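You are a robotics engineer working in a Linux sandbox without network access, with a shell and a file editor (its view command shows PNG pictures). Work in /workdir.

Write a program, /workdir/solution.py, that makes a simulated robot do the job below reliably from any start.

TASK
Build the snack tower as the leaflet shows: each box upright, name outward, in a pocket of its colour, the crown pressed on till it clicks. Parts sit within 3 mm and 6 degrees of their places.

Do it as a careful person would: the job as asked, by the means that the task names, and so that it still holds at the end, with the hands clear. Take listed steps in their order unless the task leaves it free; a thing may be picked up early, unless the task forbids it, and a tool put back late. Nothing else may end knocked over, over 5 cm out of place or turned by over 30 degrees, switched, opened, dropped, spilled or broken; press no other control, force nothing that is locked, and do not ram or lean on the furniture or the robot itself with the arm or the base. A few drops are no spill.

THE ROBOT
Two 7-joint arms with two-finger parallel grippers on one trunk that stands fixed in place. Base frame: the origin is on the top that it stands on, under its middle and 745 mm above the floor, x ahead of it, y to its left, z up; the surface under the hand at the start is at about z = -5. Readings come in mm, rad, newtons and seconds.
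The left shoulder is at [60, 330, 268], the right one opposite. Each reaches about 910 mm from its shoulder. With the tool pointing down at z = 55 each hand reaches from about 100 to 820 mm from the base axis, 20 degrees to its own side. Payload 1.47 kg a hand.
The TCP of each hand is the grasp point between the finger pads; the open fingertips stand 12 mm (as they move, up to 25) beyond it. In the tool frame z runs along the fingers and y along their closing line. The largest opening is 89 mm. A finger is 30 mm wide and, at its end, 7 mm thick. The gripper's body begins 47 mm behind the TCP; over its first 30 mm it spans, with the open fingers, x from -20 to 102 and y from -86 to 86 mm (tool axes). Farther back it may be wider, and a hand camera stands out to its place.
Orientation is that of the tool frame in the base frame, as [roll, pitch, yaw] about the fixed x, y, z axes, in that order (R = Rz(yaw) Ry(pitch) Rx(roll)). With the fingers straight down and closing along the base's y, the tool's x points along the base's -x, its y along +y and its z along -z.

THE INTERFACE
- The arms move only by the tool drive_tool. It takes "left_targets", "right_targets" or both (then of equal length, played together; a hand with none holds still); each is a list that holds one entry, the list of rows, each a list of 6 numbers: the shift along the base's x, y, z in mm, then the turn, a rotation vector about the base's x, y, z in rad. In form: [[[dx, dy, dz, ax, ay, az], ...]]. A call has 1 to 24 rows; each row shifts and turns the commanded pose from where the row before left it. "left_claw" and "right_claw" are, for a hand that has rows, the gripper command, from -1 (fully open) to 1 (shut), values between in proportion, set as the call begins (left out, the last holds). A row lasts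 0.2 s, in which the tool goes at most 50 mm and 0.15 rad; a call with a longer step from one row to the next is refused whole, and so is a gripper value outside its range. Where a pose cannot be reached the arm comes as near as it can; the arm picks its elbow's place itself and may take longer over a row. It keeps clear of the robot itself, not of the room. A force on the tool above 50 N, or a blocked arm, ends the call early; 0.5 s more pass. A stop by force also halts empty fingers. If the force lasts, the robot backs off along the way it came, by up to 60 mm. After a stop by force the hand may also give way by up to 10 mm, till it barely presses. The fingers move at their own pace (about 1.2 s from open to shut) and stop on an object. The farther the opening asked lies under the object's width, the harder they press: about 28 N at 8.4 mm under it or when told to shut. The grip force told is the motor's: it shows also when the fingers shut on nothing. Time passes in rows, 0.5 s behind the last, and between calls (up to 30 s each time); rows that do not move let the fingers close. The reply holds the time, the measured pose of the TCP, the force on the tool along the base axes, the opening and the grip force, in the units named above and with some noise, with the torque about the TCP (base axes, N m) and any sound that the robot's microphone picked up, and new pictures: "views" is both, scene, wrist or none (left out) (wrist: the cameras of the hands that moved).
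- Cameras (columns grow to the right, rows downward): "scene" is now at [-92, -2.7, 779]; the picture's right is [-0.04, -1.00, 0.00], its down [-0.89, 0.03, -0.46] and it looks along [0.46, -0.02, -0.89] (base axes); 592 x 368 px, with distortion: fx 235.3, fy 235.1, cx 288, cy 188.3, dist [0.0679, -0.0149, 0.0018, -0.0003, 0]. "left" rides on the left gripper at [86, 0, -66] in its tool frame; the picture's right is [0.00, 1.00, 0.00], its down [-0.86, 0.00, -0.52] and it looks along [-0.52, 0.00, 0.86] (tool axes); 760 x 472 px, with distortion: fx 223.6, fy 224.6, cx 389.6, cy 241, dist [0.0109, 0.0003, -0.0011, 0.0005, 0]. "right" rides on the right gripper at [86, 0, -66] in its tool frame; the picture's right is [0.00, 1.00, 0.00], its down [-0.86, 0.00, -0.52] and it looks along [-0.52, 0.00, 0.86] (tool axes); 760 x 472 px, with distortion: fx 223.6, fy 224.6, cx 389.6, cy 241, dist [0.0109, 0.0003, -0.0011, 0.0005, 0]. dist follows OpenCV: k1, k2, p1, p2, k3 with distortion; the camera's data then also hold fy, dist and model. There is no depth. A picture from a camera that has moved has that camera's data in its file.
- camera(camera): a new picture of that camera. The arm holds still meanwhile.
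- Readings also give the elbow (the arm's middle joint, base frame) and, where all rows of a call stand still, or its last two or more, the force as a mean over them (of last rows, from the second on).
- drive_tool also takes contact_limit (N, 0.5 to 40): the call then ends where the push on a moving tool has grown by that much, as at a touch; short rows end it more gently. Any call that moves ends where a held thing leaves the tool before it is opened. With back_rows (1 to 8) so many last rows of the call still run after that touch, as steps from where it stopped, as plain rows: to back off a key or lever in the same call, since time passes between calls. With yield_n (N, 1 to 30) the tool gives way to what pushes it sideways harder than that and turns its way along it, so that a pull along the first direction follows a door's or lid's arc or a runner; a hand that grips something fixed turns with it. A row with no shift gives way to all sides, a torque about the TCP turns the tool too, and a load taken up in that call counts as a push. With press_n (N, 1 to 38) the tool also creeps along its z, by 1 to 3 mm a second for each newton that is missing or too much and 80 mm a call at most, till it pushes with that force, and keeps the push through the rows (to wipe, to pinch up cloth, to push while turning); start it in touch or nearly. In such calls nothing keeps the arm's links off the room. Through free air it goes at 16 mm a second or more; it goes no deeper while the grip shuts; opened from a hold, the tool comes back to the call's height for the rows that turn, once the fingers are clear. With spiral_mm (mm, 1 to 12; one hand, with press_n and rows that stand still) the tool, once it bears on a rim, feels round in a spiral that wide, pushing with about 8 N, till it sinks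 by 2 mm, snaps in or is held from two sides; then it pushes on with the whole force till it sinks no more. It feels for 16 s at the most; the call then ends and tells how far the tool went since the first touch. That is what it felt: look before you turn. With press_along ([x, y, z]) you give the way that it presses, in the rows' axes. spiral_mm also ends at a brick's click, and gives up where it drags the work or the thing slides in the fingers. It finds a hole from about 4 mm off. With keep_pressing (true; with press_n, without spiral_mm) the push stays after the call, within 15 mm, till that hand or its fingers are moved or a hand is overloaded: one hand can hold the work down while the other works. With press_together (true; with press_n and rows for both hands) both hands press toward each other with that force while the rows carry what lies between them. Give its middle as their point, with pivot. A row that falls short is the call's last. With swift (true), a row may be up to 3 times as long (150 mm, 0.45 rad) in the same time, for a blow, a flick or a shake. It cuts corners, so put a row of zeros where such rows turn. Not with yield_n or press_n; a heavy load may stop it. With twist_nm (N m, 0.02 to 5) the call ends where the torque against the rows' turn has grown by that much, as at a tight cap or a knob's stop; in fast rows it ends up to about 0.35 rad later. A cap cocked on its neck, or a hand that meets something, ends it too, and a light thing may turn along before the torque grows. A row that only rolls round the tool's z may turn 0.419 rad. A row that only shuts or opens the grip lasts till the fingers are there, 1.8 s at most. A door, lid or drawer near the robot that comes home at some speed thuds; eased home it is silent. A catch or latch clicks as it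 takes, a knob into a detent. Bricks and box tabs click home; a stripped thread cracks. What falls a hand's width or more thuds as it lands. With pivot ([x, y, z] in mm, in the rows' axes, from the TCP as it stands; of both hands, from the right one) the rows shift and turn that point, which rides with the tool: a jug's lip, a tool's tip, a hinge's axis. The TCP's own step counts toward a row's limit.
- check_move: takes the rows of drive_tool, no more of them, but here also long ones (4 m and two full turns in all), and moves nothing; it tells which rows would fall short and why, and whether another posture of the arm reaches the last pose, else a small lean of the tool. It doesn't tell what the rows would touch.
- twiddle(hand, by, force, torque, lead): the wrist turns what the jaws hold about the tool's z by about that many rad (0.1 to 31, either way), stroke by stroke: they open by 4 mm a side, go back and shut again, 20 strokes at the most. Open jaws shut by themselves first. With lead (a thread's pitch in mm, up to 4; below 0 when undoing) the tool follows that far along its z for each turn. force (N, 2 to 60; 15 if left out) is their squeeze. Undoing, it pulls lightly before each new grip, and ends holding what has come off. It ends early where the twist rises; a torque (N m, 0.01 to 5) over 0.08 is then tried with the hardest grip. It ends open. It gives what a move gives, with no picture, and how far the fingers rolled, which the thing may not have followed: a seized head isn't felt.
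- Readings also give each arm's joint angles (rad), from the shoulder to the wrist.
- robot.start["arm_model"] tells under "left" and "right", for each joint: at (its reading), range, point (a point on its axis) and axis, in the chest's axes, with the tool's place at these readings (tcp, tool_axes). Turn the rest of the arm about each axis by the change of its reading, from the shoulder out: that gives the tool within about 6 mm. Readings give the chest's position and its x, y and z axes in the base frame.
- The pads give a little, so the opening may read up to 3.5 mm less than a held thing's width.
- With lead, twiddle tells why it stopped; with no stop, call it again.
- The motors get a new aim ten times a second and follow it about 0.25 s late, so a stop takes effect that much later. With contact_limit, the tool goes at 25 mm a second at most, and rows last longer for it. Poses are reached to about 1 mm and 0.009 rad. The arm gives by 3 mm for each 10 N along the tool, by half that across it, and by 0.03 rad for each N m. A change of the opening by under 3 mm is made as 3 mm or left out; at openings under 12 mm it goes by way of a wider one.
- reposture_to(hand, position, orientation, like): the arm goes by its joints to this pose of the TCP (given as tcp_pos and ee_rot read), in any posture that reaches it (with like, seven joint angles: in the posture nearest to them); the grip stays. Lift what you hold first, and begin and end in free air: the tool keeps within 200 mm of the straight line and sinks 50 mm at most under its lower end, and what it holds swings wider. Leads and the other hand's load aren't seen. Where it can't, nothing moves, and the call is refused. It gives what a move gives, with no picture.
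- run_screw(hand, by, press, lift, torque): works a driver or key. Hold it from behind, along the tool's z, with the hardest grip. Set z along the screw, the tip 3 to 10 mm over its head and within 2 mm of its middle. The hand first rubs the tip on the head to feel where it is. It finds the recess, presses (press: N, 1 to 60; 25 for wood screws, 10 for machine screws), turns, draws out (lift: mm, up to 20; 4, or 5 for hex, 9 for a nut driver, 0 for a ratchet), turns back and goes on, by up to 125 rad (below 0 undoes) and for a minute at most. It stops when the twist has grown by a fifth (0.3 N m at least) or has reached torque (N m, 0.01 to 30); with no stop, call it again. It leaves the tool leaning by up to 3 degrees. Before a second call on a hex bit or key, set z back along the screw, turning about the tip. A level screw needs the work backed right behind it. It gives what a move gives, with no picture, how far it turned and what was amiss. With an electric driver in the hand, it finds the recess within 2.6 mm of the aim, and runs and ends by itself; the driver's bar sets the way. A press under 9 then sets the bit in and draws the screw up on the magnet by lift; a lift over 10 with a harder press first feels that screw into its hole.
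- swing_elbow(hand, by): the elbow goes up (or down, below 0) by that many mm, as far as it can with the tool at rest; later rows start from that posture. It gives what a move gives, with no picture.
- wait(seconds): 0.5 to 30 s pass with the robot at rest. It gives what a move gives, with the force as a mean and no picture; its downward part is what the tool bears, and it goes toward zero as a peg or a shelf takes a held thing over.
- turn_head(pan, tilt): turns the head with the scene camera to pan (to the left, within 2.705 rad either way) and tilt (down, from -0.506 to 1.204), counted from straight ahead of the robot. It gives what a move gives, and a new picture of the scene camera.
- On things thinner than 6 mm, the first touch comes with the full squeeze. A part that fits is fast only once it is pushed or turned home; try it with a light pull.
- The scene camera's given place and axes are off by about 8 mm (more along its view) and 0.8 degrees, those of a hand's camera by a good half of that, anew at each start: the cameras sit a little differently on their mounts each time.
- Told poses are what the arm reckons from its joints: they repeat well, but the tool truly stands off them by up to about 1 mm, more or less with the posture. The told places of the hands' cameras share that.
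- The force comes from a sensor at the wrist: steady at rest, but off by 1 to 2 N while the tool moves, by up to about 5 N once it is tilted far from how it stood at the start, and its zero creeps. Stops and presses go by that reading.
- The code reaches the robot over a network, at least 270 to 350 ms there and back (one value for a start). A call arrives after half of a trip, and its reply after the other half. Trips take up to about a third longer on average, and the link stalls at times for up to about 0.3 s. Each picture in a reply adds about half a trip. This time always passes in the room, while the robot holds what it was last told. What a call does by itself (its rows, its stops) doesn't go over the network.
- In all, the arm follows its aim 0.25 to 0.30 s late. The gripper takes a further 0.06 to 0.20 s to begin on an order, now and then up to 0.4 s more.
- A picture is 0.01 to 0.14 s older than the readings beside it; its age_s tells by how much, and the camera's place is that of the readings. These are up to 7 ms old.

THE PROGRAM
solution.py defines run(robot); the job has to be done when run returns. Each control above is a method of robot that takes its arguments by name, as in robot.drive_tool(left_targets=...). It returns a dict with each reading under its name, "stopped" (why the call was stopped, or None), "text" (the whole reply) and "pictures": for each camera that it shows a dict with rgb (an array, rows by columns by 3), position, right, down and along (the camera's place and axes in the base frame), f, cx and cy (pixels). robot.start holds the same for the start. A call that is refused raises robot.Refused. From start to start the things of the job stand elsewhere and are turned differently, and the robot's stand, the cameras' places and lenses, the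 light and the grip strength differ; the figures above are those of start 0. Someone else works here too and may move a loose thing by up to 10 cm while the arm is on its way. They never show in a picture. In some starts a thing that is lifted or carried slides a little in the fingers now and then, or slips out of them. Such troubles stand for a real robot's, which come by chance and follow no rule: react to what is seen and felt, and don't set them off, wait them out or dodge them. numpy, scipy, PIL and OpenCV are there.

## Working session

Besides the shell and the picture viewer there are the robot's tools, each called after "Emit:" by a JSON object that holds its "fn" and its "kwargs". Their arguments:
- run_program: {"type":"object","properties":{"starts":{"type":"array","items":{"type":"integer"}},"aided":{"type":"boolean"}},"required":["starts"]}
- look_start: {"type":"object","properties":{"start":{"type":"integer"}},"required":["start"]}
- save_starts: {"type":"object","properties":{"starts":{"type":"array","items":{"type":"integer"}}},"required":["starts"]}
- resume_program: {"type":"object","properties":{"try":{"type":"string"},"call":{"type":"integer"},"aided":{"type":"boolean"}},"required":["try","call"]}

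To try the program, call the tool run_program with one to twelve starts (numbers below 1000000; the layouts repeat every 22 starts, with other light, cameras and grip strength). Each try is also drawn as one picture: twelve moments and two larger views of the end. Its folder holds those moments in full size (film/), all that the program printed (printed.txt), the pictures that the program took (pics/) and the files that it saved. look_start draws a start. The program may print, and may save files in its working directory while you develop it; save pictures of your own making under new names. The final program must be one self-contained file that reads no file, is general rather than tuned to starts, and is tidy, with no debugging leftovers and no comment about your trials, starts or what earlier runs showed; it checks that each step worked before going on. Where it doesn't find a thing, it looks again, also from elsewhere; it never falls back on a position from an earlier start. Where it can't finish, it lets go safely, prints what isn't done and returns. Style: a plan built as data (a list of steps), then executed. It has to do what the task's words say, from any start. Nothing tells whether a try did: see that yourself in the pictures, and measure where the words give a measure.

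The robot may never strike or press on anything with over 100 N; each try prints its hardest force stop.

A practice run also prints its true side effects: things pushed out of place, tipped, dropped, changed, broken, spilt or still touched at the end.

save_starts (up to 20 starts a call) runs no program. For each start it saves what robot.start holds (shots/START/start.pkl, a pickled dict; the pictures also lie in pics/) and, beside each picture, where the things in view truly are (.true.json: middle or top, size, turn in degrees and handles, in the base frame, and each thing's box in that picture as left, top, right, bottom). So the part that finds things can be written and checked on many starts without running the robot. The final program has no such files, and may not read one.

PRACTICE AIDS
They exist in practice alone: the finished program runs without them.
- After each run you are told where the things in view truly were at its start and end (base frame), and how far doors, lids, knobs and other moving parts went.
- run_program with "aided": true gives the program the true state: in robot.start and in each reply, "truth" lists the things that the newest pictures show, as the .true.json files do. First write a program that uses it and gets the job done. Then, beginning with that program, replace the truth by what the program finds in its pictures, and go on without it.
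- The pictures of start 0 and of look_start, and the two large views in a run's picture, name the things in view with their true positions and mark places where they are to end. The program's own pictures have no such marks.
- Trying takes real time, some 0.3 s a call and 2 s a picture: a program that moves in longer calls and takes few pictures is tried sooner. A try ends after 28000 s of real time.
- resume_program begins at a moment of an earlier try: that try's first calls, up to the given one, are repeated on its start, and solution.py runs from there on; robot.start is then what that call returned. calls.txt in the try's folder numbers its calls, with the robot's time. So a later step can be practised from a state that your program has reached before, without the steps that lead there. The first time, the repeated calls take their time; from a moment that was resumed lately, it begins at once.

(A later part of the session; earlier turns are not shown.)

Emit:
{"fn": "run_program", "kwargs": {"starts": [259,260,261,263,264,265,266,267,268,269,270,271]}}

```text
start 259: the program ran to its end; ended at 1175 s after 544 calls; force stops 0; side effects: none; picture: runs/051_start259/film.png
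truly, at the start (base frame, mm): tower base middle [319.0, -302.0, 12.0], turned 107.0 degrees; tower drum middle [496.0, -271.0, 44.0], turned 2.0 degrees; upper tier middle [573.0, -413.0, 38.0], turned -75.0 degrees; wafer snack box middle [477.0, -145.0, 34.0], turned -121.0 degrees; cracker snack box middle [416.0, -84.0, 34.0], turned -89.0 degrees; wafer snack box middle [286.0, -16.0, 34.0], turned -51.0 degrees; cracker snack box middle [91.0, 75.0, 34.0], turned 171.0 degrees; wafer snack box middle [241.0, 36.0, 34.0], turned 44.0 degrees; cracker snack box middle [470.0, -43.0, 34.0], turned 67.0 degrees; wafer snack box middle [68.0, -103.0, 34.0], turned -122.0 degrees; cracker snack box middle [531.0, -196.0, 34.0], turned 19.0 degrees; coconut snack box middle [142.0, -187.0, 28.0], turned -103.0 degrees; coconut snack box middle [263.0, -108.0, 28.0], turned 80.0 degrees; coconut snack box middle [543.0, -120.0, 28.0], turned -139.0 degrees; coconut snack box middle [329.0, -121.0, 28.0], turned -90.0 degrees; large ribbon hoop middle [405.0, -530.0, 16.0], turned -78.0 degrees
truly, at the end (base frame, mm): tower base middle [319.0, -302.0, 12.0], turned 107.0 degrees; tower drum middle [319.0, -302.0, 58.0], turned 106.0 degrees; upper tier middle [319.0, -303.0, 131.0], turned -73.0 degrees; wafer snack box middle [299.0, -237.0, 48.0], turned -163.0 degrees; cracker snack box middle [259.0, -271.0, 48.0], turned -118.0 degrees; wafer snack box middle [338.0, -367.0, 48.0], turned 17.0 degrees; cracker snack box middle [286.0, -362.0, 48.0], turned -28.0 degrees; wafer snack box middle [384.0, -283.0, 48.0], turned 107.0 degrees; cracker snack box middle [379.0, -334.0, 48.0], turned 62.0 degrees; wafer snack box middle [253.0, -322.0, 48.0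], turned -73.0 degrees; cracker snack box middle [351.0, -242.0, 48.0], turned 152.0 degrees; coconut snack box middle [307.0, -267.0, 126.0], turned -162.0 degrees; coconut snack box middle [284.0, -314.0, 126.0], turned -73.0 degrees; coconut snack box middle [354.0, -292.0, 126.0], turned 107.0 degrees; coconut snack box middle [330.0, -337.0, 126.0], turned 17.0 degrees; large ribbon hoop middle [317.0, -297.0, 46.0], turned -163.0 degrees
fit small hoop: the small hoop does not stand as it did
The tower is built.

start 260: the program ran to its end; ended at 1460 s after 677 calls; force stops 0; side effects: none; picture: runs/051_start260/film.png
truly, at the start (base frame, mm): tower base middle [242.0, -159.0, 6.0], turned -105.0 degrees; tower drum middle [453.0, -59.0, 39.0], turned 99.0 degrees; upper tier middle [423.0, -369.0, 32.0], turned -102.0 degrees; wafer snack box middle [255.0, 166.0, 29.0], turned -128.0 degrees; cracker snack box middle [365.0, 211.0, 29.0], turned -149.0 degrees; wafer snack box middle [293.0, 12.0, 29.0], turned 157.0 degrees; cracker snack box middle [478.0, 201.0, 29.0], turned 97.0 degrees; wafer snack box middle [396.0, 66.0, 29.0], turned 64.0 degrees; cracker snack box middle [473.0, -132.0, 29.0], turned 172.0 degrees; wafer snack box middle [109.0, 19.0, 29.0], turned -173.0 degrees; cracker snack box middle [353.0, 115.0, 29.0], turned 100.0 degrees; coconut snack box middle [211.0, 35.0, 22.0], turned 115.0 degrees; coconut snack box middle [239.0, 111.0, 22.0], turned 172.0 degrees; coconut snack box middle [492.0, 114.0, 22.0], turned -4.0 degrees; coconut snack box middle [170.0, -14.0, 22.0], turned -12.0 degrees; large ribbon hoop middle [239.0, -375.0, 10.0], turned -99.0 degrees
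truly, at the end (base frame, mm): tower base middle [242.0, -159.0, 6.0], turned -105.0 degrees; tower drum middle [242.0, -159.0, 53.0], turned -106.0 degrees; upper tier middle [242.0, -159.0, 125.0], turned -106.0 degrees; wafer snack box middle [308.0, -176.0, 43.0], turned 75.0 degrees; cracker snack box middle [209.0, -100.0, 43.0], turned -151.0 degrees; wafer snack box middle [225.0, -224.0, 43.0], turned -16.0 degrees; cracker snack box middle [301.0, -125.0, 43.0], turned 120.0 degrees; wafer snack box middle [260.0, -93.0, 43.0], turned 165.0 degrees; cracker snack box middle [183.0, -192.0, 43.0], turned -60.0 degrees; wafer snack box middle [177.0, -141.0, 43.0], turned -105.0 degrees; cracker snack box middle [275.0, -218.0, 43.0], turned 30.0 degrees; coconut snack box middle [233.0, -194.0, 120.0], turned -16.0 degrees; coconut snack box middle [278.0, -169.0, 120.0], turned 74.0 degrees; coconut snack box middle [253.0, -124.0, 120.0], turned 164.0 degrees; coconut snack box middle [207.0, -149.0, 120.0], turned -106.0 degrees; large ribbon hoop middle [237.0, -157.0, 40.0], turned -105.0 degrees
fit green box: the green box slipped out of the hand
fit crown: the crown does not stand as it did
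fit topper: the topper slipped out of the hand
The tower is built.

start 261: the program ran to its end; ended at 1243 s after 568 calls; force stops 0; side effects: none; picture: runs/051_start261/film.png
truly, at the start (base frame, mm): tower base middle [335.0, -1.0, 15.0], turned -82.0 degrees; tower drum middle [504.0, 128.0, 47.0], turned 3.0 degrees; upper tier middle [522.0, -189.0, 40.0], turned -87.0 degrees; wafer snack box middle [136.0, 71.0, 37.0], turned 82.0 degrees; cracker snack box middle [380.0, 166.0, 37.0], turned -104.0 degrees; wafer snack box middle [225.0, 225.0, 37.0], turned -100.0 degrees; cracker snack box middle [85.0, 148.0, 37.0], turned 20.0 degrees; wafer snack box middle [409.0, 295.0, 37.0], turned 171.0 degrees; cracker snack box middle [169.0, -48.0, 37.0], turned -78.0 degrees; wafer snack box middle [257.0, 145.0, 37.0], turned 137.0 degrees; cracker snack box middle [305.0, 319.0, 37.0], turned -3.0 degrees; coconut snack box middle [237.0, 301.0, 30.0], turned 106.0 degrees; coconut snack box middle [426.0, 366.0, 30.0], turned 131.0 degrees; coconut snack box middle [524.0, 22.0, 30.0], turned -127.0 degrees; coconut snack box middle [278.0, 219.0, 30.0], turned 54.0 degrees; large ribbon hoop middle [304.0, -245.0, 18.0], turned -86.0 degrees
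truly, at the end (base frame, mm): tower base middle [335.0, -1.0, 15.0], turned -82.0 degrees; tower drum middle [336.0, -1.0, 61.0], turned -82.0 degrees; upper tier middle [336.0, -1.0, 133.0], turned -172.0 degrees; wafer snack box middle [269.0, -10.0, 51.0], turned -82.0 degrees; cracker snack box middle [376.0, 54.0, 51.0], turned 143.0 degrees; wafer snack box middle [325.0, 66.0, 51.0], turned -172.0 degrees; cracker snack box middle [390.0, -42.0, 51.0], turned 53.0 degrees; wafer snack box middle [346.0, -69.0, 51.0], turned 8.0 degrees; cracker snack box middle [295.0, -55.0, 51.0], turned -37.0 degrees; wafer snack box middle [403.0, 9.0, 51.0], turned 99.0 degrees; cracker snack box middle [280.0, 40.0, 51.0], turned -127.0 degrees; coconut snack box middle [331.0, 35.0, 128.0], turned -172.0 degrees; coconut snack box middle [342.0, -38.0, 128.0], turned 9.0 degrees; coconut snack box middle [373.0, 4.0, 128.0], turned 98.0 degrees; coconut snack box middle [300.0, -7.0, 128.0], turned -82.0 degrees; large ribbon hoop middle [329.0, -1.0, 48.0], turned -82.0 degrees
The tower is built.

start 263: the program ran to its end; ended at 1232 s after 574 calls; force stops 0; side effects: none; picture: runs/051_start263/film.png
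truly, at the start (base frame, mm): tower base middle [332.0, -25.0, 6.0], turned -83.0 degrees; tower drum middle [309.0, 151.0, 38.0], turned 61.0 degrees; upper tier middle [482.0, -203.0, 32.0], turned -79.0 degrees; wafer snack box middle [99.0, 12.0, 28.0], turned -5.0 degrees; cracker snack box middle [447.0, 149.0, 28.0], turned 178.0 degrees; wafer snack box middle [379.0, 321.0, 28.0], turned -100.0 degrees; cracker snack box middle [268.0, 234.0, 28.0], turned -86.0 degrees; wafer snack box middle [466.0, -10.0, 28.0], turned 118.0 degrees; cracker snack box middle [193.0, 30.0, 28.0], turned 102.0 degrees; wafer snack box middle [473.0, 73.0, 28.0], turned 98.0 degrees; cracker snack box middle [58.0, 134.0, 28.0], turned -166.0 degrees; coconut snack box middle [236.0, 152.0, 22.0], turned 106.0 degrees; coconut snack box middle [382.0, 259.0, 22.0], turned 27.0 degrees; coconut snack box middle [481.0, 342.0, 22.0], turned -63.0 degrees; coconut snack box middle [313.0, 353.0, 22.0], turned -5.0 degrees; large ribbon hoop middle [241.0, -278.0, 10.0], turned -141.0 degrees
truly, at the end (base frame, mm): tower base middle [332.0, -25.0, 6.0], turned -83.0 degrees; tower drum middle [332.0, -25.0, 52.0], turned -173.0 degrees; upper tier middle [333.0, -25.0, 125.0], turned -83.0 degrees; wafer snack box middle [324.0, 42.0, 42.0], turned -173.0 degrees; cracker snack box middle [386.0, -67.0, 42.0], turned 52.0 degrees; wafer snack box middle [265.0, -33.0, 42.0], turned -83.0 degrees; cracker snack box middle [374.0, 29.0, 42.0], turned 143.0 degrees; wafer snack box middle [341.0, -93.0, 42.0], turned 7.0 degrees; cracker snack box middle [279.0, 17.0, 42.0], turned -129.0 degrees; wafer snack box middle [400.0, -17.0, 42.0], turned 97.0 degrees; cracker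 snack box middle [290.0, -79.0, 42.0], turned -38.0 degrees; coconut snack box middle [297.0, -31.0, 120.0], turned -83.0 degrees; coconut snack box middle [370.0, -21.0, 120.0], turned 97.0 degrees; coconut snack box middle [338.0, -62.0, 120.0], turned 7.0 degrees; coconut snack box middle [328.0, 11.0, 120.0], turned -173.0 degrees; large ribbon hoop middle [326.0, -26.0, 40.0], turned -83.0 degrees
The tower is built.

start 264: the program ran to its end; ended at 1402 s after 623 calls; force stops 0; side effects: none; picture: runs/051_start264/film.png
truly, at the start (base frame, mm): tower base middle [293.0, 7.0, 14.0], turned -77.0 degrees; tower drum middle [428.0, 194.0, 46.0], turned 77.0 degrees; upper tier middle [506.0, -117.0, 39.0], turned -77.0 degrees; wafer snack box middle [213.0, 163.0, 36.0], turned -170.0 degrees; cracker snack box middle [269.0, 173.0, 36.0], turned 111.0 degrees; wafer snack box middle [126.0, 27.0, 36.0], turned -55.0 degrees; cracker snack box middle [169.0, 228.0, 36.0], turned 25.0 degrees; wafer snack box middle [179.0, 298.0, 36.0], turned -112.0 degrees; cracker snack box middle [369.0, 402.0, 36.0], turned 99.0 degrees; wafer snack box middle [459.0, 1.0, 36.0], turned -64.0 degrees; cracker snack box middle [110.0, 81.0, 36.0], turned 32.0 degrees; coconut snack box middle [69.0, 198.0, 29.0], turned -138.0 degrees; coconut snack box middle [253.0, 347.0, 29.0], turned -79.0 degrees; coconut snack box middle [424.0, 342.0, 29.0], turned -135.0 degrees; coconut snack box middle [256.0, 233.0, 29.0], turned 179.0 degrees; large ribbon hoop middle [336.0, -205.0, 17.0], turned -77.0 degrees
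truly, at the end (base frame, mm): tower base middle [293.0, 7.0, 14.0], turned -77.0 degrees; tower drum middle [294.0, 7.0, 60.0], turned 13.0 degrees; upper tier middle [294.0, 7.0, 132.0], turned 103.0 degrees; wafer snack box middle [228.0, -8.0, 50.0], turned -77.0 degrees; cracker snack box middle [258.0, -51.0, 50.0], turned -31.0 degrees; wafer snack box middle [360.0, 23.0, 50.0], turned 103.0 degrees; cracker snack box middle [235.0, 43.0, 50.0], turned -122.0 degrees; wafer snack box middle [277.0, 74.0, 50.0], turned -167.0 degrees; cracker snack box middle [351.0, -28.0, 50.0], turned 59.0 degrees; wafer snack box middle [309.0, -59.0, 50.0], turned 13.0 degrees; cracker snack box middle [329.0, 66.0, 50.0], turned 148.0 degrees; coconut snack box middle [302.0, -30.0, 127.0], turned 13.0 degrees; coconut snack box middle [286.0, 43.0, 127.0], turned -167.0 degrees; coconut snack box middle [330.0, 15.0, 127.0], turned 103.0 degrees; coconut snack box middle [259.0, -2.0, 127.0], turned -77.0 degrees; large ribbon hoop middle [287.0, 5.0, 47.0], turned -77.0 degrees
fit green box: the green box slipped out of the hand
fit large hoop: the large hoop slipped out of the hand
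fit purple box: right hand would fall short: row 5, 6 (row 5: the arm would meet the other arm; short by 3.0 mm and 0.0 rad; no clear posture reaches the last pose from here; it does with the tool turned by [0.175, -0.192, 0.0] rad about the base axes)
The tower is built.

start 265: the program ran to its end; ended at 1183 s after 580 calls; force stops 0; side effects: none; picture: runs/051_start265/film.png
truly, at the start (base frame, mm): tower base middle [321.0, -370.0, 9.0], turned -89.0 degrees; tower drum middle [500.0, 43.0, 41.0], turned 19.0 degrees; upper tier middle [507.0, -567.0, 34.0], turned -83.0 degrees; wafer snack box middle [374.0, -223.0, 31.0], turned 47.0 degrees; cracker snack box middle [283.0, -79.0, 31.0], turned 32.0 degrees; wafer snack box middle [333.0, -145.0, 31.0], turned 179.0 degrees; cracker snack box middle [312.0, -201.0, 31.0], turned -24.0 degrees; wafer snack box middle [486.0, -248.0, 31.0], turned -102.0 degrees; cracker snack box middle [193.0, -134.0, 31.0], turned -124.0 degrees; wafer snack box middle [551.0, -365.0, 31.0], turned 1.0 degrees; cracker snack box middle [500.0, -33.0, 31.0], turned 175.0 degrees; coconut snack box middle [270.0, -18.0, 24.0], turned 118.0 degrees; coconut snack box middle [225.0, -241.0, 24.0], turned -22.0 degrees; coconut snack box middle [457.0, -184.0, 24.0], turned 46.0 degrees; coconut snack box middle [368.0, -91.0, 24.0], turned -135.0 degrees; large ribbon hoop middle [157.0, -613.0, 12.0], turned 109.0 degrees
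truly, at the end (base frame, mm): tower base middle [321.0, -370.0, 9.0], turned -89.0 degrees; tower drum middle [321.0, -370.0, 55.0], turned 90.0 degrees; upper tier middle [321.0, -370.0, 127.0], turned -1.0 degrees; wafer snack box middle [322.0, -438.0, 45.0], turned 1.0 degrees; cracker snack box middle [369.0, -322.0, 45.0], turned 135.0 degrees; wafer snack box middle [320.0, -303.0, 45.0], turned 180.0 degrees; cracker snack box middle [274.0, -419.0, 45.0], turned -44.0 degrees; wafer snack box middle [389.0, -370.0, 45.0], turned 91.0 degrees; cracker snack box middle [272.0, -323.0, 45.0], turned -134.0 degrees; wafer snack box middle [253.0, -371.0, 45.0], turned -90.0 degrees; cracker snack box middle [369.0, -418.0, 45.0], turned 46.0 degrees; coconut snack box middle [285.0, -370.0, 122.0], turned -91.0 degrees; coconut snack box middle [358.0, -372.0, 122.0], turned 89.0 degrees; coconut snack box middle [321.0, -407.0, 122.0], turned -1.0 degrees; coconut snack box middle [322.0, -334.0, 122.0], turned 178.0 degrees; large ribbon hoop middle [322.0, -365.0, 42.0], turned -179.0 degrees
fit drum: the drum does not stand as it did
fit large hoop: the large hoop does not stand as it did
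fit small hoop: the small hoop does not stand as it did
fit topper: the topper slipped out of the hand
The tower is built.

start 266: the program ran to its end; ended at 1477 s after 695 calls; force stops 0; side effects: none; picture: runs/051_start266/film.png
truly, at the start (base frame, mm): tower base middle [390.0, -300.0, 8.0], turned 108.0 degrees; tower drum middle [352.0, 26.0, 41.0], turned -148.0 degrees; upper tier middle [504.0, -502.0, 34.0], turned -109.0 degrees; wafer snack box middle [310.0, -139.0, 31.0], turned -44.0 degrees; cracker snack box middle [184.0, -266.0, 31.0], turned 57.0 degrees; wafer snack box middle [497.0, -137.0, 31.0], turned -12.0 degrees; cracker snack box middle [187.0, -170.0, 31.0], turned -164.0 degrees; wafer snack box middle [274.0, -83.0, 31.0], turned 108.0 degrees; cracker snack box middle [513.0, -28.0, 31.0], turned 68.0 degrees; wafer snack box middle [559.0, -247.0, 31.0], turned 51.0 degrees; cracker snack box middle [123.0, 2.0, 31.0], turned -18.0 degrees; coconut snack box middle [200.0, -35.0, 24.0], turned 146.0 degrees; coconut snack box middle [522.0, 51.0, 24.0], turned 144.0 degrees; coconut snack box middle [364.0, -99.0, 24.0], turned -128.0 degrees; coconut snack box middle [549.0, -164.0, 24.0], turned -81.0 degrees; large ribbon hoop middle [157.0, -530.0, 12.0], turned 125.0 degrees
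truly, at the end (base frame, mm): tower base middle [390.0, -300.0, 8.0], turned 108.0 degrees; tower drum middle [390.0, -300.0, 55.0], turned -162.0 degrees; upper tier middle [391.0, -300.0, 127.0], turned -72.0 degrees; wafer snack box middle [369.0, -235.0, 45.0], turned -161.0 degrees; cracker snack box middle [451.0, -331.0, 45.0], turned 63.0 degrees; wafer snack box middle [411.0, -365.0, 45.0], turned 18.0 degrees; cracker snack box middle [420.0, -239.0, 45.0], turned 153.0 degrees; wafer snack box middle [326.0, -321.0, 45.0], turned -72.0 degrees; cracker snack box middle [360.0, -360.0, 45.0], turned -27.0 degrees; wafer snack box middle [455.0, -279.0, 45.0], turned 108.0 degrees; cracker snack box middle [330.0, -269.0, 45.0], turned -117.0 degrees; coconut snack box middle [426.0, -289.0, 122.0], turned 108.0 degrees; coconut snack box middle [402.0, -335.0, 122.0], turned 18.0 degrees; coconut snack box middle [355.0, -311.0, 122.0], turned -72.0 degrees; coconut snack box middle [380.0, -265.0, 122.0], turned -162.0 degrees; large ribbon hoop middle [386.0, -302.0, 42.0], turned -72.0 degrees
fit green box: the green box slipped out of the hand
fit green box: the green box does not stand as it did
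fit large hoop: the large hoop does not stand as it did
fit purple box: the purple box slipped out of the hand
fit small hoop: the small hoop does not stand as it did
fit small hoop: the small hoop slipped out of the hand
The tower is built.

start 267: the program ran to its end; ended at 1295 s after 592 calls; force stops 0; side effects: none; picture: runs/051_start267/film.png
truly, at the start (base frame, mm): tower base middle [273.0, -114.0, 9.0], turned -100.0 degrees; tower drum middle [448.0, -119.0, 42.0], turned -143.0 degrees; upper tier middle [486.0, -310.0, 35.0], turned -90.0 degrees; wafer snack box middle [346.0, 82.0, 32.0], turned -92.0 degrees; cracker snack box middle [236.0, 95.0, 32.0], turned 113.0 degrees; wafer snack box middle [277.0, 162.0, 32.0], turned -61.0 degrees; cracker snack box middle [492.0, 213.0, 32.0], turned 101.0 degrees; wafer snack box middle [345.0, 169.0, 32.0], turned -45.0 degrees; cracker snack box middle [294.0, 34.0, 32.0], turned -31.0 degrees; wafer snack box middle [411.0, -194.0, 32.0], turned -90.0 degrees; cracker snack box middle [479.0, -5.0, 32.0], turned 58.0 degrees; coconut snack box middle [315.0, 263.0, 25.0], turned -154.0 degrees; coconut snack box middle [179.0, 131.0, 25.0], turned 164.0 degrees; coconut snack box middle [242.0, 263.0, 25.0], turned 30.0 degrees; coconut snack box middle [431.0, 197.0, 25.0], turned -99.0 degrees; large ribbon hoop middle [260.0, -328.0, 13.0], turned -93.0 degrees
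truly, at the end (base frame, mm): tower base middle [273.0, -114.0, 9.0], turned -100.0 degrees; tower drum middle [273.0, -115.0, 56.0], turned 80.0 degrees; upper tier middle [273.0, -115.0, 128.0], turned 170.0 degrees; wafer snack box middle [284.0, -47.0, 46.0], turned 170.0 degrees; cracker snack box middle [312.0, -170.0, 46.0], turned 35.0 degrees; wafer snack box middle [340.0, -126.0, 46.0], turned 80.0 degrees; cracker snack box middle [329.0, -75.0, 46.0], turned 125.0 degrees; wafer snack box middle [260.0, -181.0, 46.0], turned -10.0 degrees; cracker snack box middle [218.0, -153.0, 46.0], turned -55.0 degrees; wafer snack box middle [206.0, -103.0, 46.0], turned -101.0 degrees; cracker snack box middle [234.0, -59.0, 46.0], turned -145.0 degrees; coconut snack box middle [267.0, -151.0, 123.0], turned -11.0 degrees; coconut snack box middle [237.0, -109.0, 123.0], turned -101.0 degrees; coconut snack box middle [280.0, -79.0, 123.0], turned 170.0 degrees; coconut snack box middle [310.0, -121.0, 123.0], turned 80.0 degrees; large ribbon hoop middle [267.0, -114.0, 43.0], turned -100.0 degrees
fit green box: the green box slipped out of the hand
The tower is built.

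start 268: the program ran to its end; ended at 1170 s after 562 calls; force stops 0; side effects: none; picture: runs/051_start268/film.png
truly, at the start (base frame, mm): tower base middle [304.0, -350.0, 7.0], turned -92.0 degrees; tower drum middle [480.0, -218.0, 39.0], turned -1.0 degrees; upper tier middle [541.0, -512.0, 33.0], turned -84.0 degrees; wafer snack box middle [463.0, -374.0, 29.0], turned 6.0 degrees; cracker snack box middle [117.0, -107.0, 29.0], turned 71.0 degrees; wafer snack box middle [483.0, -37.0, 29.0], turned 9.0 degrees; cracker snack box middle [181.0, -156.0, 29.0], turned 0.0 degrees; wafer snack box middle [519.0, -340.0, 29.0], turned 111.0 degrees; cracker snack box middle [126.0, -215.0, 29.0], turned 65.0 degrees; wafer snack box middle [68.0, -58.0, 29.0], turned 109.0 degrees; cracker snack box middle [251.0, -224.0, 29.0], turned -171.0 degrees; coconut snack box middle [445.0, -136.0, 23.0], turned -69.0 degrees; coconut snack box middle [34.0, -236.0, 23.0], turned 40.0 degrees; coconut snack box middle [386.0, -222.0, 23.0], turned -16.0 degrees; coconut snack box middle [323.0, -18.0, 23.0], turned -147.0 degrees; large ribbon hoop middle [281.0, -554.0, 11.0], turned -94.0 degrees
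truly, at the end (base frame, mm): tower base middle [304.0, -350.0, 7.0], turned -92.0 degrees; tower drum middle [304.0, -349.0, 53.0], turned -92.0 degrees; upper tier middle [304.0, -349.0, 126.0], turned 177.0 degrees; wafer snack box middle [302.0, -417.0, 43.0], turned -2.0 degrees; cracker snack box middle [257.0, -299.0, 43.0], turned -137.0 degrees; wafer snack box middle [372.0, -352.0, 43.0], turned 88.0 degrees; cracker snack box middle [350.0, -399.0, 43.0], turned 42.0 degrees; wafer snack box middle [236.0, -347.0, 43.0], turned -92.0 degrees; cracker snack box middle [254.0, -397.0, 43.0], turned -47.0 degrees; wafer snack box middle [306.0, -281.0, 43.0], turned 178.0 degrees; cracker snack box middle [353.0, -303.0, 43.0], turned 133.0 degrees; coconut snack box middle [268.0, -347.0, 121.0], turned -93.0 degrees; coconut snack box middle [306.0, -313.0, 121.0], turned 178.0 degrees; coconut snack box middle [303.0, -386.0, 121.0], turned -3.0 degrees; coconut snack box middle [341.0, -350.0, 121.0], turned 87.0 degrees; large ribbon hoop middle [305.0, -356.0, 41.0], turned -3.0 degrees
fit small hoop: the small hoop does not stand as it did
The tower is built.

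start 269: the program ran to its end; ended at 1107 s after 511 calls; force stops 0; side effects: none; picture: runs/051_start269/film.png
truly, at the start (base frame, mm): tower base middle [326.0, -403.0, 12.0], turned 5.0 degrees; tower drum middle [466.0, -353.0, 44.0], turned 178.0 degrees; upper tier middle [541.0, -558.0, 38.0], turned -84.0 degrees; cracker snack box middle [544.0, -44.0, 34.0], turned -35.0 degrees; wafer snack box middle [532.0, -290.0, 34.0], turned -31.0 degrees; cracker snack box middle [154.0, -67.0, 34.0], turned 129.0 degrees; wafer snack box middle [332.0, -87.0, 34.0], turned 76.0 degrees; cracker snack box middle [168.0, -244.0, 34.0], turned 127.0 degrees; wafer snack box middle [274.0, -80.0, 34.0], turned 26.0 degrees; cracker snack box middle [471.0, -193.0, 34.0], turned 15.0 degrees; coconut snack box middle [285.0, -256.0, 28.0], turned 114.0 degrees; coconut snack box middle [382.0, -203.0, 28.0], turned 46.0 degrees; coconut snack box middle [471.0, -258.0, 28.0], turned 97.0 degrees; coconut snack box middle [112.0, -169.0, 28.0], turned -45.0 degrees; large ribbon hoop middle [314.0, -610.0, 16.0], turned -82.0 degrees; small ribbon hoop middle [526.0, -707.0, 11.0], turned -78.0 degrees
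truly, at the end (base frame, mm): tower base middle [326.0, -403.0, 12.0], turned 5.0 degrees; tower drum middle [326.0, -403.0, 58.0], turned -85.0 degrees; upper tier middle [326.0, -403.0, 131.0], turned -176.0 degrees; wafer snack box middle [259.0, -410.0, 48.0], turned -84.0 degrees; cracker snack box middle [378.0, -447.0, 48.0], turned 50.0 degrees; wafer snack box middle [393.0, -397.0, 48.0], turned 95.0 degrees; cracker snack box middle [274.0, -360.0, 48.0], turned -130.0 degrees; wafer snack box middle [319.0, -336.0, 48.0], turned -175.0 degrees; cracker snack box middle [282.0, -455.0, 48.0], turned -39.0 degrees; wafer snack box middle [333.0, -472.0, 48.0], turned 5.0 degrees; cracker snack box middle [370.0, -351.0, 48.0], turned 140.0 degrees; coconut snack box middle [363.0, -400.0, 126.0], turned 94.0 degrees; coconut snack box middle [324.0, -367.0, 126.0], turned -176.0 degrees; coconut snack box middle [330.0, -440.0, 126.0], turned 4.0 degrees; coconut snack box middle [290.0, -407.0, 126.0], turned -86.0 degrees; large ribbon hoop middle [321.0, -404.0, 46.0], turned -85.0 degrees
fit small hoop: the small hoop does not stand as it did
The tower is built.

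start 270: the program ran to its end; ended at 1182 s after 549 calls; force stops 0; side effects: none; picture: runs/051_start270/film.png
truly, at the start (base frame, mm): tower base middle [326.0, -225.0, 12.0], turned -85.0 degrees; tower drum middle [426.0, -63.0, 45.0], turned 81.0 degrees; upper tier middle [383.0, -398.0, 38.0], turned -175.0 degrees; wafer snack box middle [189.0, -174.0, 35.0], turned 164.0 degrees; cracker snack box middle [474.0, 122.0, 35.0], turned 84.0 degrees; wafer snack box middle [181.0, -232.0, 35.0], turned 16.0 degrees; cracker snack box middle [490.0, -300.0, 35.0], turned 59.0 degrees; wafer snack box middle [113.0, -175.0, 35.0], turned 45.0 degrees; cracker snack box middle [342.0, -73.0, 35.0], turned 26.0 degrees; wafer snack box middle [250.0, -49.0, 35.0], turned 36.0 degrees; cracker snack box middle [472.0, -217.0, 35.0], turned 27.0 degrees; coconut snack box middle [110.0, -16.0, 28.0], turned 167.0 degrees; coconut snack box middle [206.0, 72.0, 28.0], turned 48.0 degrees; coconut snack box middle [367.0, 118.0, 28.0], turned -179.0 degrees; coconut snack box middle [333.0, 2.0, 28.0], turned -134.0 degrees; large ribbon hoop middle [212.0, -446.0, 16.0], turned 3.0 degrees
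truly, at the end (base frame, mm): tower base middle [326.0, -225.0, 12.0], turned -85.0 degrees; tower drum middle [327.0, -225.0, 59.0], turned -175.0 degrees; upper tier middle [327.0, -225.0, 131.0], turned -86.0 degrees; wafer snack box middle [394.0, -219.0, 49.0], turned 95.0 degrees; cracker snack box middle [275.0, -181.0, 49.0], turned -130.0 degrees; wafer snack box middle [258.0, -230.0, 49.0], turned -85.0 degrees; cracker snack box middle [370.0, -173.0, 49.0], turned 140.0 degrees; wafer snack box middle [331.0, -293.0, 49.0], turned 5.0 degrees; cracker snack box middle [378.0, -269.0, 49.0], turned 50.0 degrees; wafer snack box middle [320.0, -157.0, 49.0], turned -175.0 degrees; cracker snack box middle [283.0, -276.0, 49.0], turned -40.0 degrees; coconut snack box middle [330.0, -261.0, 126.0], turned 4.0 degrees; coconut snack box middle [290.0, -228.0, 126.0], turned -86.0 degrees; coconut snack box middle [325.0, -188.0, 126.0], turned -176.0 degrees; coconut snack box middle [363.0, -222.0, 126.0], turned 94.0 degrees; large ribbon hoop middle [321.0, -225.0, 46.0], turned -85.0 degrees
The tower is built.

start 271: the program ran to its end; ended at 1313 s after 612 calls; force stops 0; side effects: none; picture: runs/051_start271/film.png
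truly, at the start (base frame, mm): tower base middle [225.0, -392.0, 12.0], turned -102.0 degrees; tower drum middle [404.0, -271.0, 44.0], turned -134.0 degrees; upper tier middle [387.0, -548.0, 37.0], turned -108.0 degrees; wafer snack box middle [41.0, -250.0, 34.0], turned -172.0 degrees; cracker snack box middle [497.0, -58.0, 34.0], turned 51.0 degrees; wafer snack box middle [440.0, -161.0, 34.0], turned -116.0 degrees; cracker snack box middle [403.0, -355.0, 34.0], turned 83.0 degrees; wafer snack box middle [402.0, -437.0, 34.0], turned 43.0 degrees; cracker snack box middle [505.0, -125.0, 34.0], turned 86.0 degrees; wafer snack box middle [254.0, -74.0, 34.0], turned 170.0 degrees; cracker snack box middle [124.0, -235.0, 34.0], turned -60.0 degrees; coconut snack box middle [306.0, -270.0, 27.0], turned 173.0 degrees; coconut snack box middle [234.0, -228.0, 27.0], turned -103.0 degrees; coconut snack box middle [270.0, -126.0, 27.0], turned -131.0 degrees; coconut snack box middle [172.0, -102.0, 27.0], turned 82.0 degrees; small ribbon hoop middle [348.0, -720.0, 11.0], turned -74.0 degrees
truly, at the end (base frame, mm): tower base middle [267.0, -408.0, 12.0], turned -101.0 degrees; upper tier middle [268.0, -407.0, 130.0], turned 169.0 degrees; wafer snack box middle [201.0, -394.0, 48.0], turned -101.0 degrees; cracker snack box middle [305.0, -464.0, 48.0], turned 33.0 degrees; wafer snack box middle [281.0, -341.0, 48.0], turned 169.0 degrees; cracker snack box middle [324.0, -369.0, 48.0], turned 124.0 degrees; wafer snack box middle [334.0, -420.0, 48.0], turned 79.0 degrees; cracker snack box middle [211.0, -445.0, 48.0], turned -56.0 degrees; wafer snack box middle [254.0, -474.0, 48.0], turned -11.0 degrees; cracker snack box middle [230.0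, -350.0, 48.0], turned -146.0 degrees; coconut snack box middle [276.0, -372.0, 125.0], turned 169.0 degrees; coconut snack box middle [232.0, -399.0, 125.0], turned -101.0 degrees; coconut snack box middle [304.0, -414.0, 125.0], turned 79.0 degrees; coconut snack box middle [261.0, -443.0, 125.0], turned -11.0 degrees; large ribbon hoop middle [266.0, -414.0, 45.0], turned -11.0 degrees; small ribbon hoop middle [268.0, -412.0, 123.0], turned -11.0 degrees
fit green box: left hand would fall short: row 3, 4, 5 (row 3: the arm would meet the other arm; short by 6.0 mm and 0.087 rad; no clear posture reaches the last pose from here; it does with the tool turned by [-0.209, 0.14, -0.052] rad about the base axes)
The tower is built.
```

```bash
cd /workdir/dev; cmp ../solution.py final_v4.py && echo same; cat /tmp/fin050.txt; cp /tmp/a.png /tmp/a050.png; cat /tmp/mc3a.txt /tmp/mc3b.txt | wc -l; grep -hE "FAIL|relent|EARLY|NOPRESS|NOCENTRE (small|top)|noroute|Error" /tmp/mc3a.txt /tmp/mc3b.txt | cut -c1-300; ps aux | grep -E "mc3|fin2" | grep -v grep | wc -l; grep -c slipped ../runs/05[01]_*/printed.txt | grep -v ':0'; pkill -f mc3.py; (OMP_NUM_THREADS=1 nohup python fin2.py 051 > /tmp/fin051.txt 2>&1 &)
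```

```text
same
174 True large 0.2 z-0.8 tilt0 yaw0 | small 1.1 z0.9 tilt0 yaw1 | crown 0.5 z0.0 tilt0 yaw0 | toppe 0.4 z-0.6 tilt3 yaw-0
196 True large 0.8 z2.2 tilt0 yaw2 | small 1.5 z1.0 tilt1 yaw0 | crown 0.2 z-0.1 tilt0 yaw-0 | toppe 0.1 z-0.5 tilt3 yaw0
252 True large 0.4 z1.1 tilt0 yaw1 | small 0.3 z0.6 tilt0 yaw2 | crown 0.5 z-0.1 tilt0 yaw0 | toppe 0.0 z-0.2 tilt3 yaw0
253 True large 0.8 z-0.1 tilt0 yaw1 | small 1.0 z0.3 tilt0 yaw2 | crown 0.5 z-0.0 tilt0 yaw0 | toppe 0.2 z-0.4 tilt2 yaw0
254 True large 0.3 z1.9 tilt0 yaw1 | small 1.2 z0.7 tilt1 yaw-2 | crown 0.1 z-0.1 tilt0 yaw0 | toppe 0.3 z-0.7 tilt3 yaw-1
255 True large 0.5 z-0.7 tilt0 yaw-0 | small 1.0 z0.2 tilt0 yaw0 | crown 0.4 z-0.3 tilt0 yaw-0 | toppe 0.3 z-1.0 tilt3 yaw-1
256 True large 1.3 z0.2 tilt0 yaw1 | small 1.0 z1.1 tilt0 yaw-1 | crown 0.7 z-0.1 tilt0 yaw0 | toppe 0.3 z-0.4 tilt3 yaw1
257 True large 1.2 z2.5 tilt0 yaw2 | small 0.8 z0.8 tilt0 yaw1 | crown 0.4 z-0.1 tilt0 yaw-0 | toppe 0.3 z-0.5 tilt3 yaw-1
258 True large 1.2 z1.6 tilt0 yaw1 | small 0.7 z0.6 tilt0 yaw2 | crown 0.3 z-0.0 tilt0 yaw-0 | toppe 0.2 z-0.4 tilt3 yaw-0
262 True large 1.5 z0.9 tilt0 yaw-0 | small 1.5 z0.9 tilt0 yaw1 | crown 0.4 z-0.2 tilt0 yaw-0 | toppe 0.2 z-0.5 tilt3 yaw0
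284 True large 1.6 z0.3 tilt0 yaw0 | small 1.8 z0.4 tilt0 yaw2 | crown 0.5 z-0.1 tilt0 yaw-0 | toppe 0.6 z-1.7 tilt2 yaw-0
306 True large 0.9 z-0.4 tilt0 yaw-1 | small 1.6 z0.4 tilt0 yaw-0 | crown 0.5 z0.1 tilt0 yaw0 | toppe 0.3 z-0.7 tilt3 yaw-1
227
148 2 59s basecol 248 | yellow  l RELAY c17 w42 lean 30/30 | relent | relent | relent | FAIL purple box [ 164. -317.] col105
2
../runs/050_start196/printed.txt:2
../runs/050_start252/printed.txt:2
../runs/050_start254/printed.txt:2
../runs/050_start258/printed.txt:1
../runs/050_start306/printed.txt:2
../runs/051_start260/printed.txt:2
../runs/051_start264/printed.txt:2
../runs/051_start265/printed.txt:1
../runs/051_start266/printed.txt:3
../runs/051_start267/printed.txt:1
```

```bash
cd /workdir/dev; cat fin2.py
```

```text
# close-ups + offsets of the finished towers of final-build runs: fin2.py RUN [views]
from d import *
np.set_printoptions(precision=1)
ims=[]
for d in sorted(glob.glob(f'/workdir/runs/{sys.argv[1]}_start*'),key=lambda d:int(d.split('start')[-1])):
    if 'is built' not in open(d+'/printed.txt').read():print(d,'NOT BUILT');continue
    R=Plain(d.split('/')[-1]);sc=R.scene();sc.map_table();[sc.fence_in(t,75) for t in sc.known()];pl=Planner(sc);b=sc.the('base')
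    m=pl.base_shift()
    if m:sc.move(b,m.goal.pose)
    sc.move(b,pl.base_front())
    for st in PLAN:
        if st.action=='fit':
            for t in sc.named(st.part):
                s=sc.free_seats(st)[0];sc.move(t,sc.seat_pose(s));t.parent,t.seat,t.faced=sc.the(st.on),s,True
    V=[R.view(n) for n in R.N[-3:]];ok=sc.find_tower(V);sc.track(sc.the('tier'),V,loose(1,1,1));o=[]
    for nm in('large hoop','small hoop','crown','topper'):
        t=sc.the(nm);sc.move(t,sc.seat_pose(t.seat));kids=[k for k in sc.things if k.parent is t]
        for k in kids:k.parent=None
        g=sc.track(t,V,loose(1.7,3,1.5,.7),facing=True);w=twist_between(sc.seat_pose(t.seat),t.pose)
        o.append('%s%s %.1f z%.1f tilt%.0f yaw%.0f'%(nm[:5],'' if g else ' LOST',length(w[:2]),w[2],length(w[3:5])/DEG,w[5]/DEG))
    print(d.split('start')[-1],ok,' | '.join(o),flush=True)
    b=b.pose;c=b[:3,3]+135*Z
    for v in sorted(V,key=lambda v:(v.eye[:3,3]-c)@b[:3,1])[:int(sys.argv[2]) if sys.argv[2:] else 1]:
        w=unit(v.eye[:3,3]-c);ex=unit(np.cross(Z,w));ey=np.cross(w,ex)
        im=ortho(v,c-95*ey,ex,ey,140,215,1.9,0);cv2.putText(im,d.split('start')[-1],(3,14),0,.5,(0,0,255),1);ims.append(im)
mont(ims,'/tmp/a.png',cols=6 if len(ims)>8 else 4,flip=False)
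```

View /tmp/a050.png

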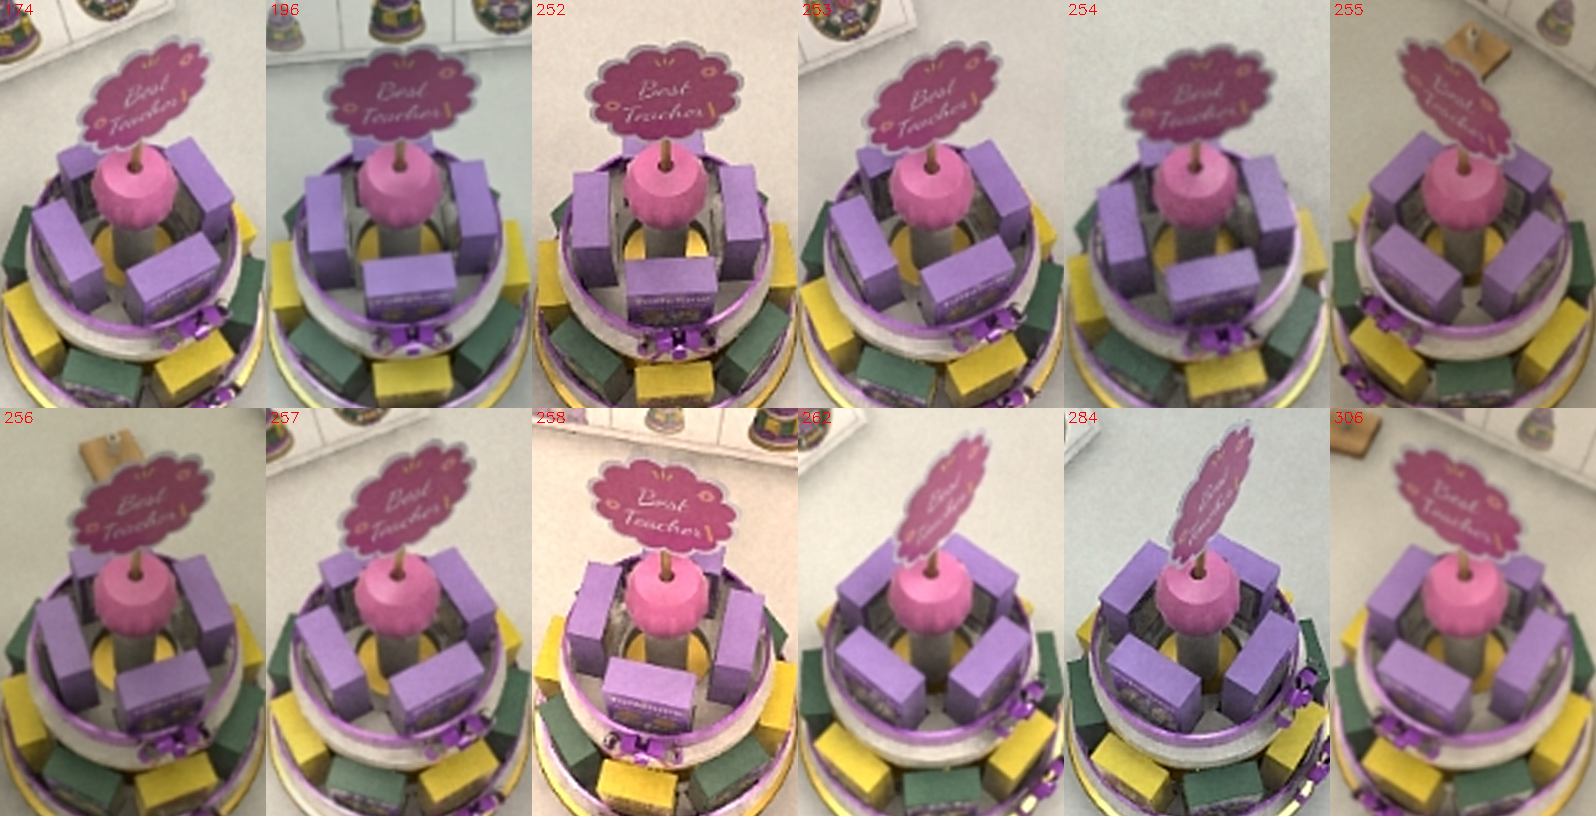

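```bash
for i in $(seq 56); do pgrep -f "fin2.py 051" >/dev/null || break; sleep 10; done; cat /tmp/fin051.txt
```

```text
259 True large 0.1 z0.0 tilt0 yaw1 | small 1.2 z0.9 tilt1 yaw-1 | crown 0.1 z0.1 tilt0 yaw0 | toppe 0.2 z-0.6 tilt2 yaw-0
260 True large 0.0 z-0.3 tilt0 yaw-0 | small 1.0 z0.7 tilt0 yaw1 | crown 0.4 z-0.1 tilt0 yaw0 | toppe 0.1 z-0.7 tilt3 yaw1
261 True large 0.2 z0.0 tilt0 yaw-1 | small 2.0 z0.9 tilt1 yaw1 | crown 0.4 z-0.0 tilt0 yaw0 | toppe 0.3 z-0.7 tilt2 yaw-1
263 True large 0.3 z-0.2 tilt0 yaw0 | small 1.0 z0.7 tilt0 yaw-1 | crown 0.5 z-0.2 tilt0 yaw-0 | toppe 0.2 z-0.3 tilt3 yaw0
264 True large 0.6 z0.3 tilt0 yaw-0 | small 1.0 z0.3 tilt0 yaw1 | crown 0.5 z-0.2 tilt0 yaw0 | toppe 0.3 z-0.4 tilt3 yaw0
265 True large 0.2 z-0.3 tilt0 yaw0 | small 0.1 z1.0 tilt0 yaw-1 | crown 0.2 z-0.2 tilt0 yaw-0 | toppe 0.4 z-0.5 tilt2 yaw1
266 True large 1.1 z0.8 tilt0 yaw-1 | small 1.6 z0.3 tilt0 yaw-1 | crown 0.2 z-0.1 tilt0 yaw0 | toppe 0.3 z-0.5 tilt3 yaw1
267 True large 1.0 z0.9 tilt0 yaw-0 | small 1.9 z0.4 tilt0 yaw-0 | crown 0.4 z0.0 tilt0 yaw-0 | toppe 0.4 z-0.7 tilt3 yaw0
268 True large 0.4 z0.3 tilt0 yaw-0 | small 1.1 z0.7 tilt0 yaw-0 | crown 0.3 z-0.2 tilt0 yaw0 | toppe 0.1 z-0.4 tilt3 yaw-1
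269 True large 0.3 z-0.0 tilt0 yaw0 | small 1.4 z-0.1 tilt1 yaw1 | crown 0.4 z-0.2 tilt0 yaw-0 | toppe 0.4 z-0.5 tilt3 yaw0
270 True large 0.7 z0.3 tilt0 yaw1 | small 1.3 z0.4 tilt0 yaw0 | crown 0.5 z-0.1 tilt0 yaw-0 | toppe 0.2 z-0.3 tilt3 yaw0
271 True large 0.6 z-0.2 tilt0 yaw-1 | small 1.7 z0.2 tilt0 yaw-1 | crown 0.3 z-0.2 tilt0 yaw-0 | toppe 0.2 z-0.4 tilt3 yaw1
```

View /tmp/a.png

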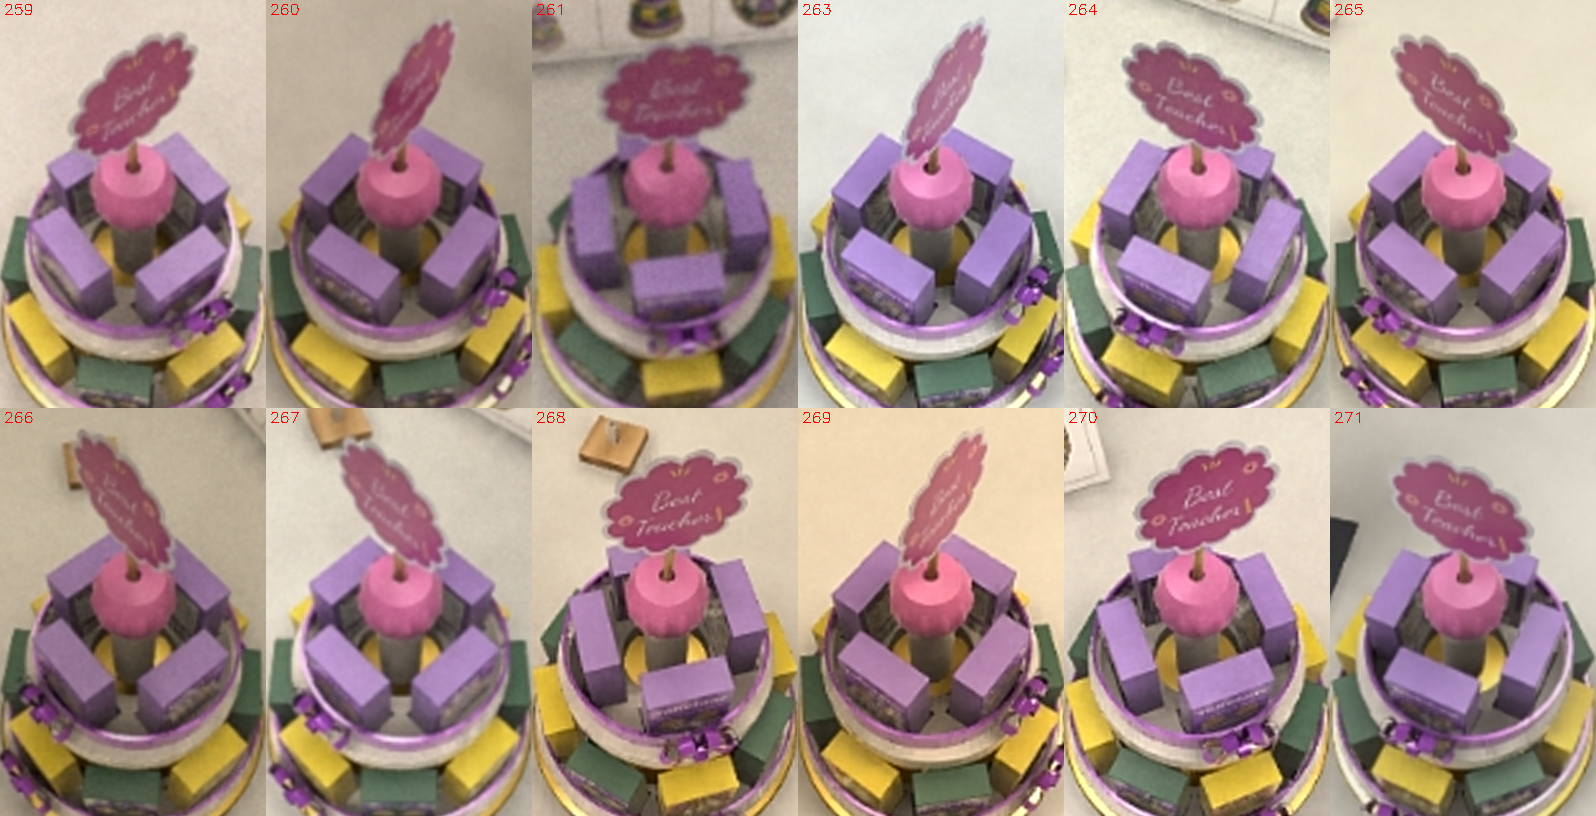

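```bash
cd /workdir; cmp solution.py runs/051_start271/solution.py && cmp solution.py runs/050_start262/solution.py && echo "file = the one tried"; python -m py_compile solution.py && echo compiles; grep -nE "open\(|pickle|np\.load|imread|imwrite|truth|time\.sleep|TODO|debug|trial|layout|start [0-9]" solution.py; grep -n "print(" solution.py; awk 'length>100' solution.py | wc -l; cat runs/05[01]_*/printed.txt | sed -E 's/^[a-z]+ [a-z ]+: //; s/the (yellow box|green box|purple box|large hoop|small hoop|drum|tier|crown|topper)/X/; s/(would fall short).*/\1/' | sort | uniq -c
```

```text
file = the one tried
compiles
2474:                print(f"{step.action} {step.part}: {setback}")
2498:        print(f"Stopped by an error: {error!r}")
2501:    print("Not done: " + ", ".join(undone) if undone else "The tower is built.")
0
     24 The tower is built.
     13 X does not stand as it did
     18 X slipped out of the hand
      1 left hand would fall short
      3 right hand would fall short
```

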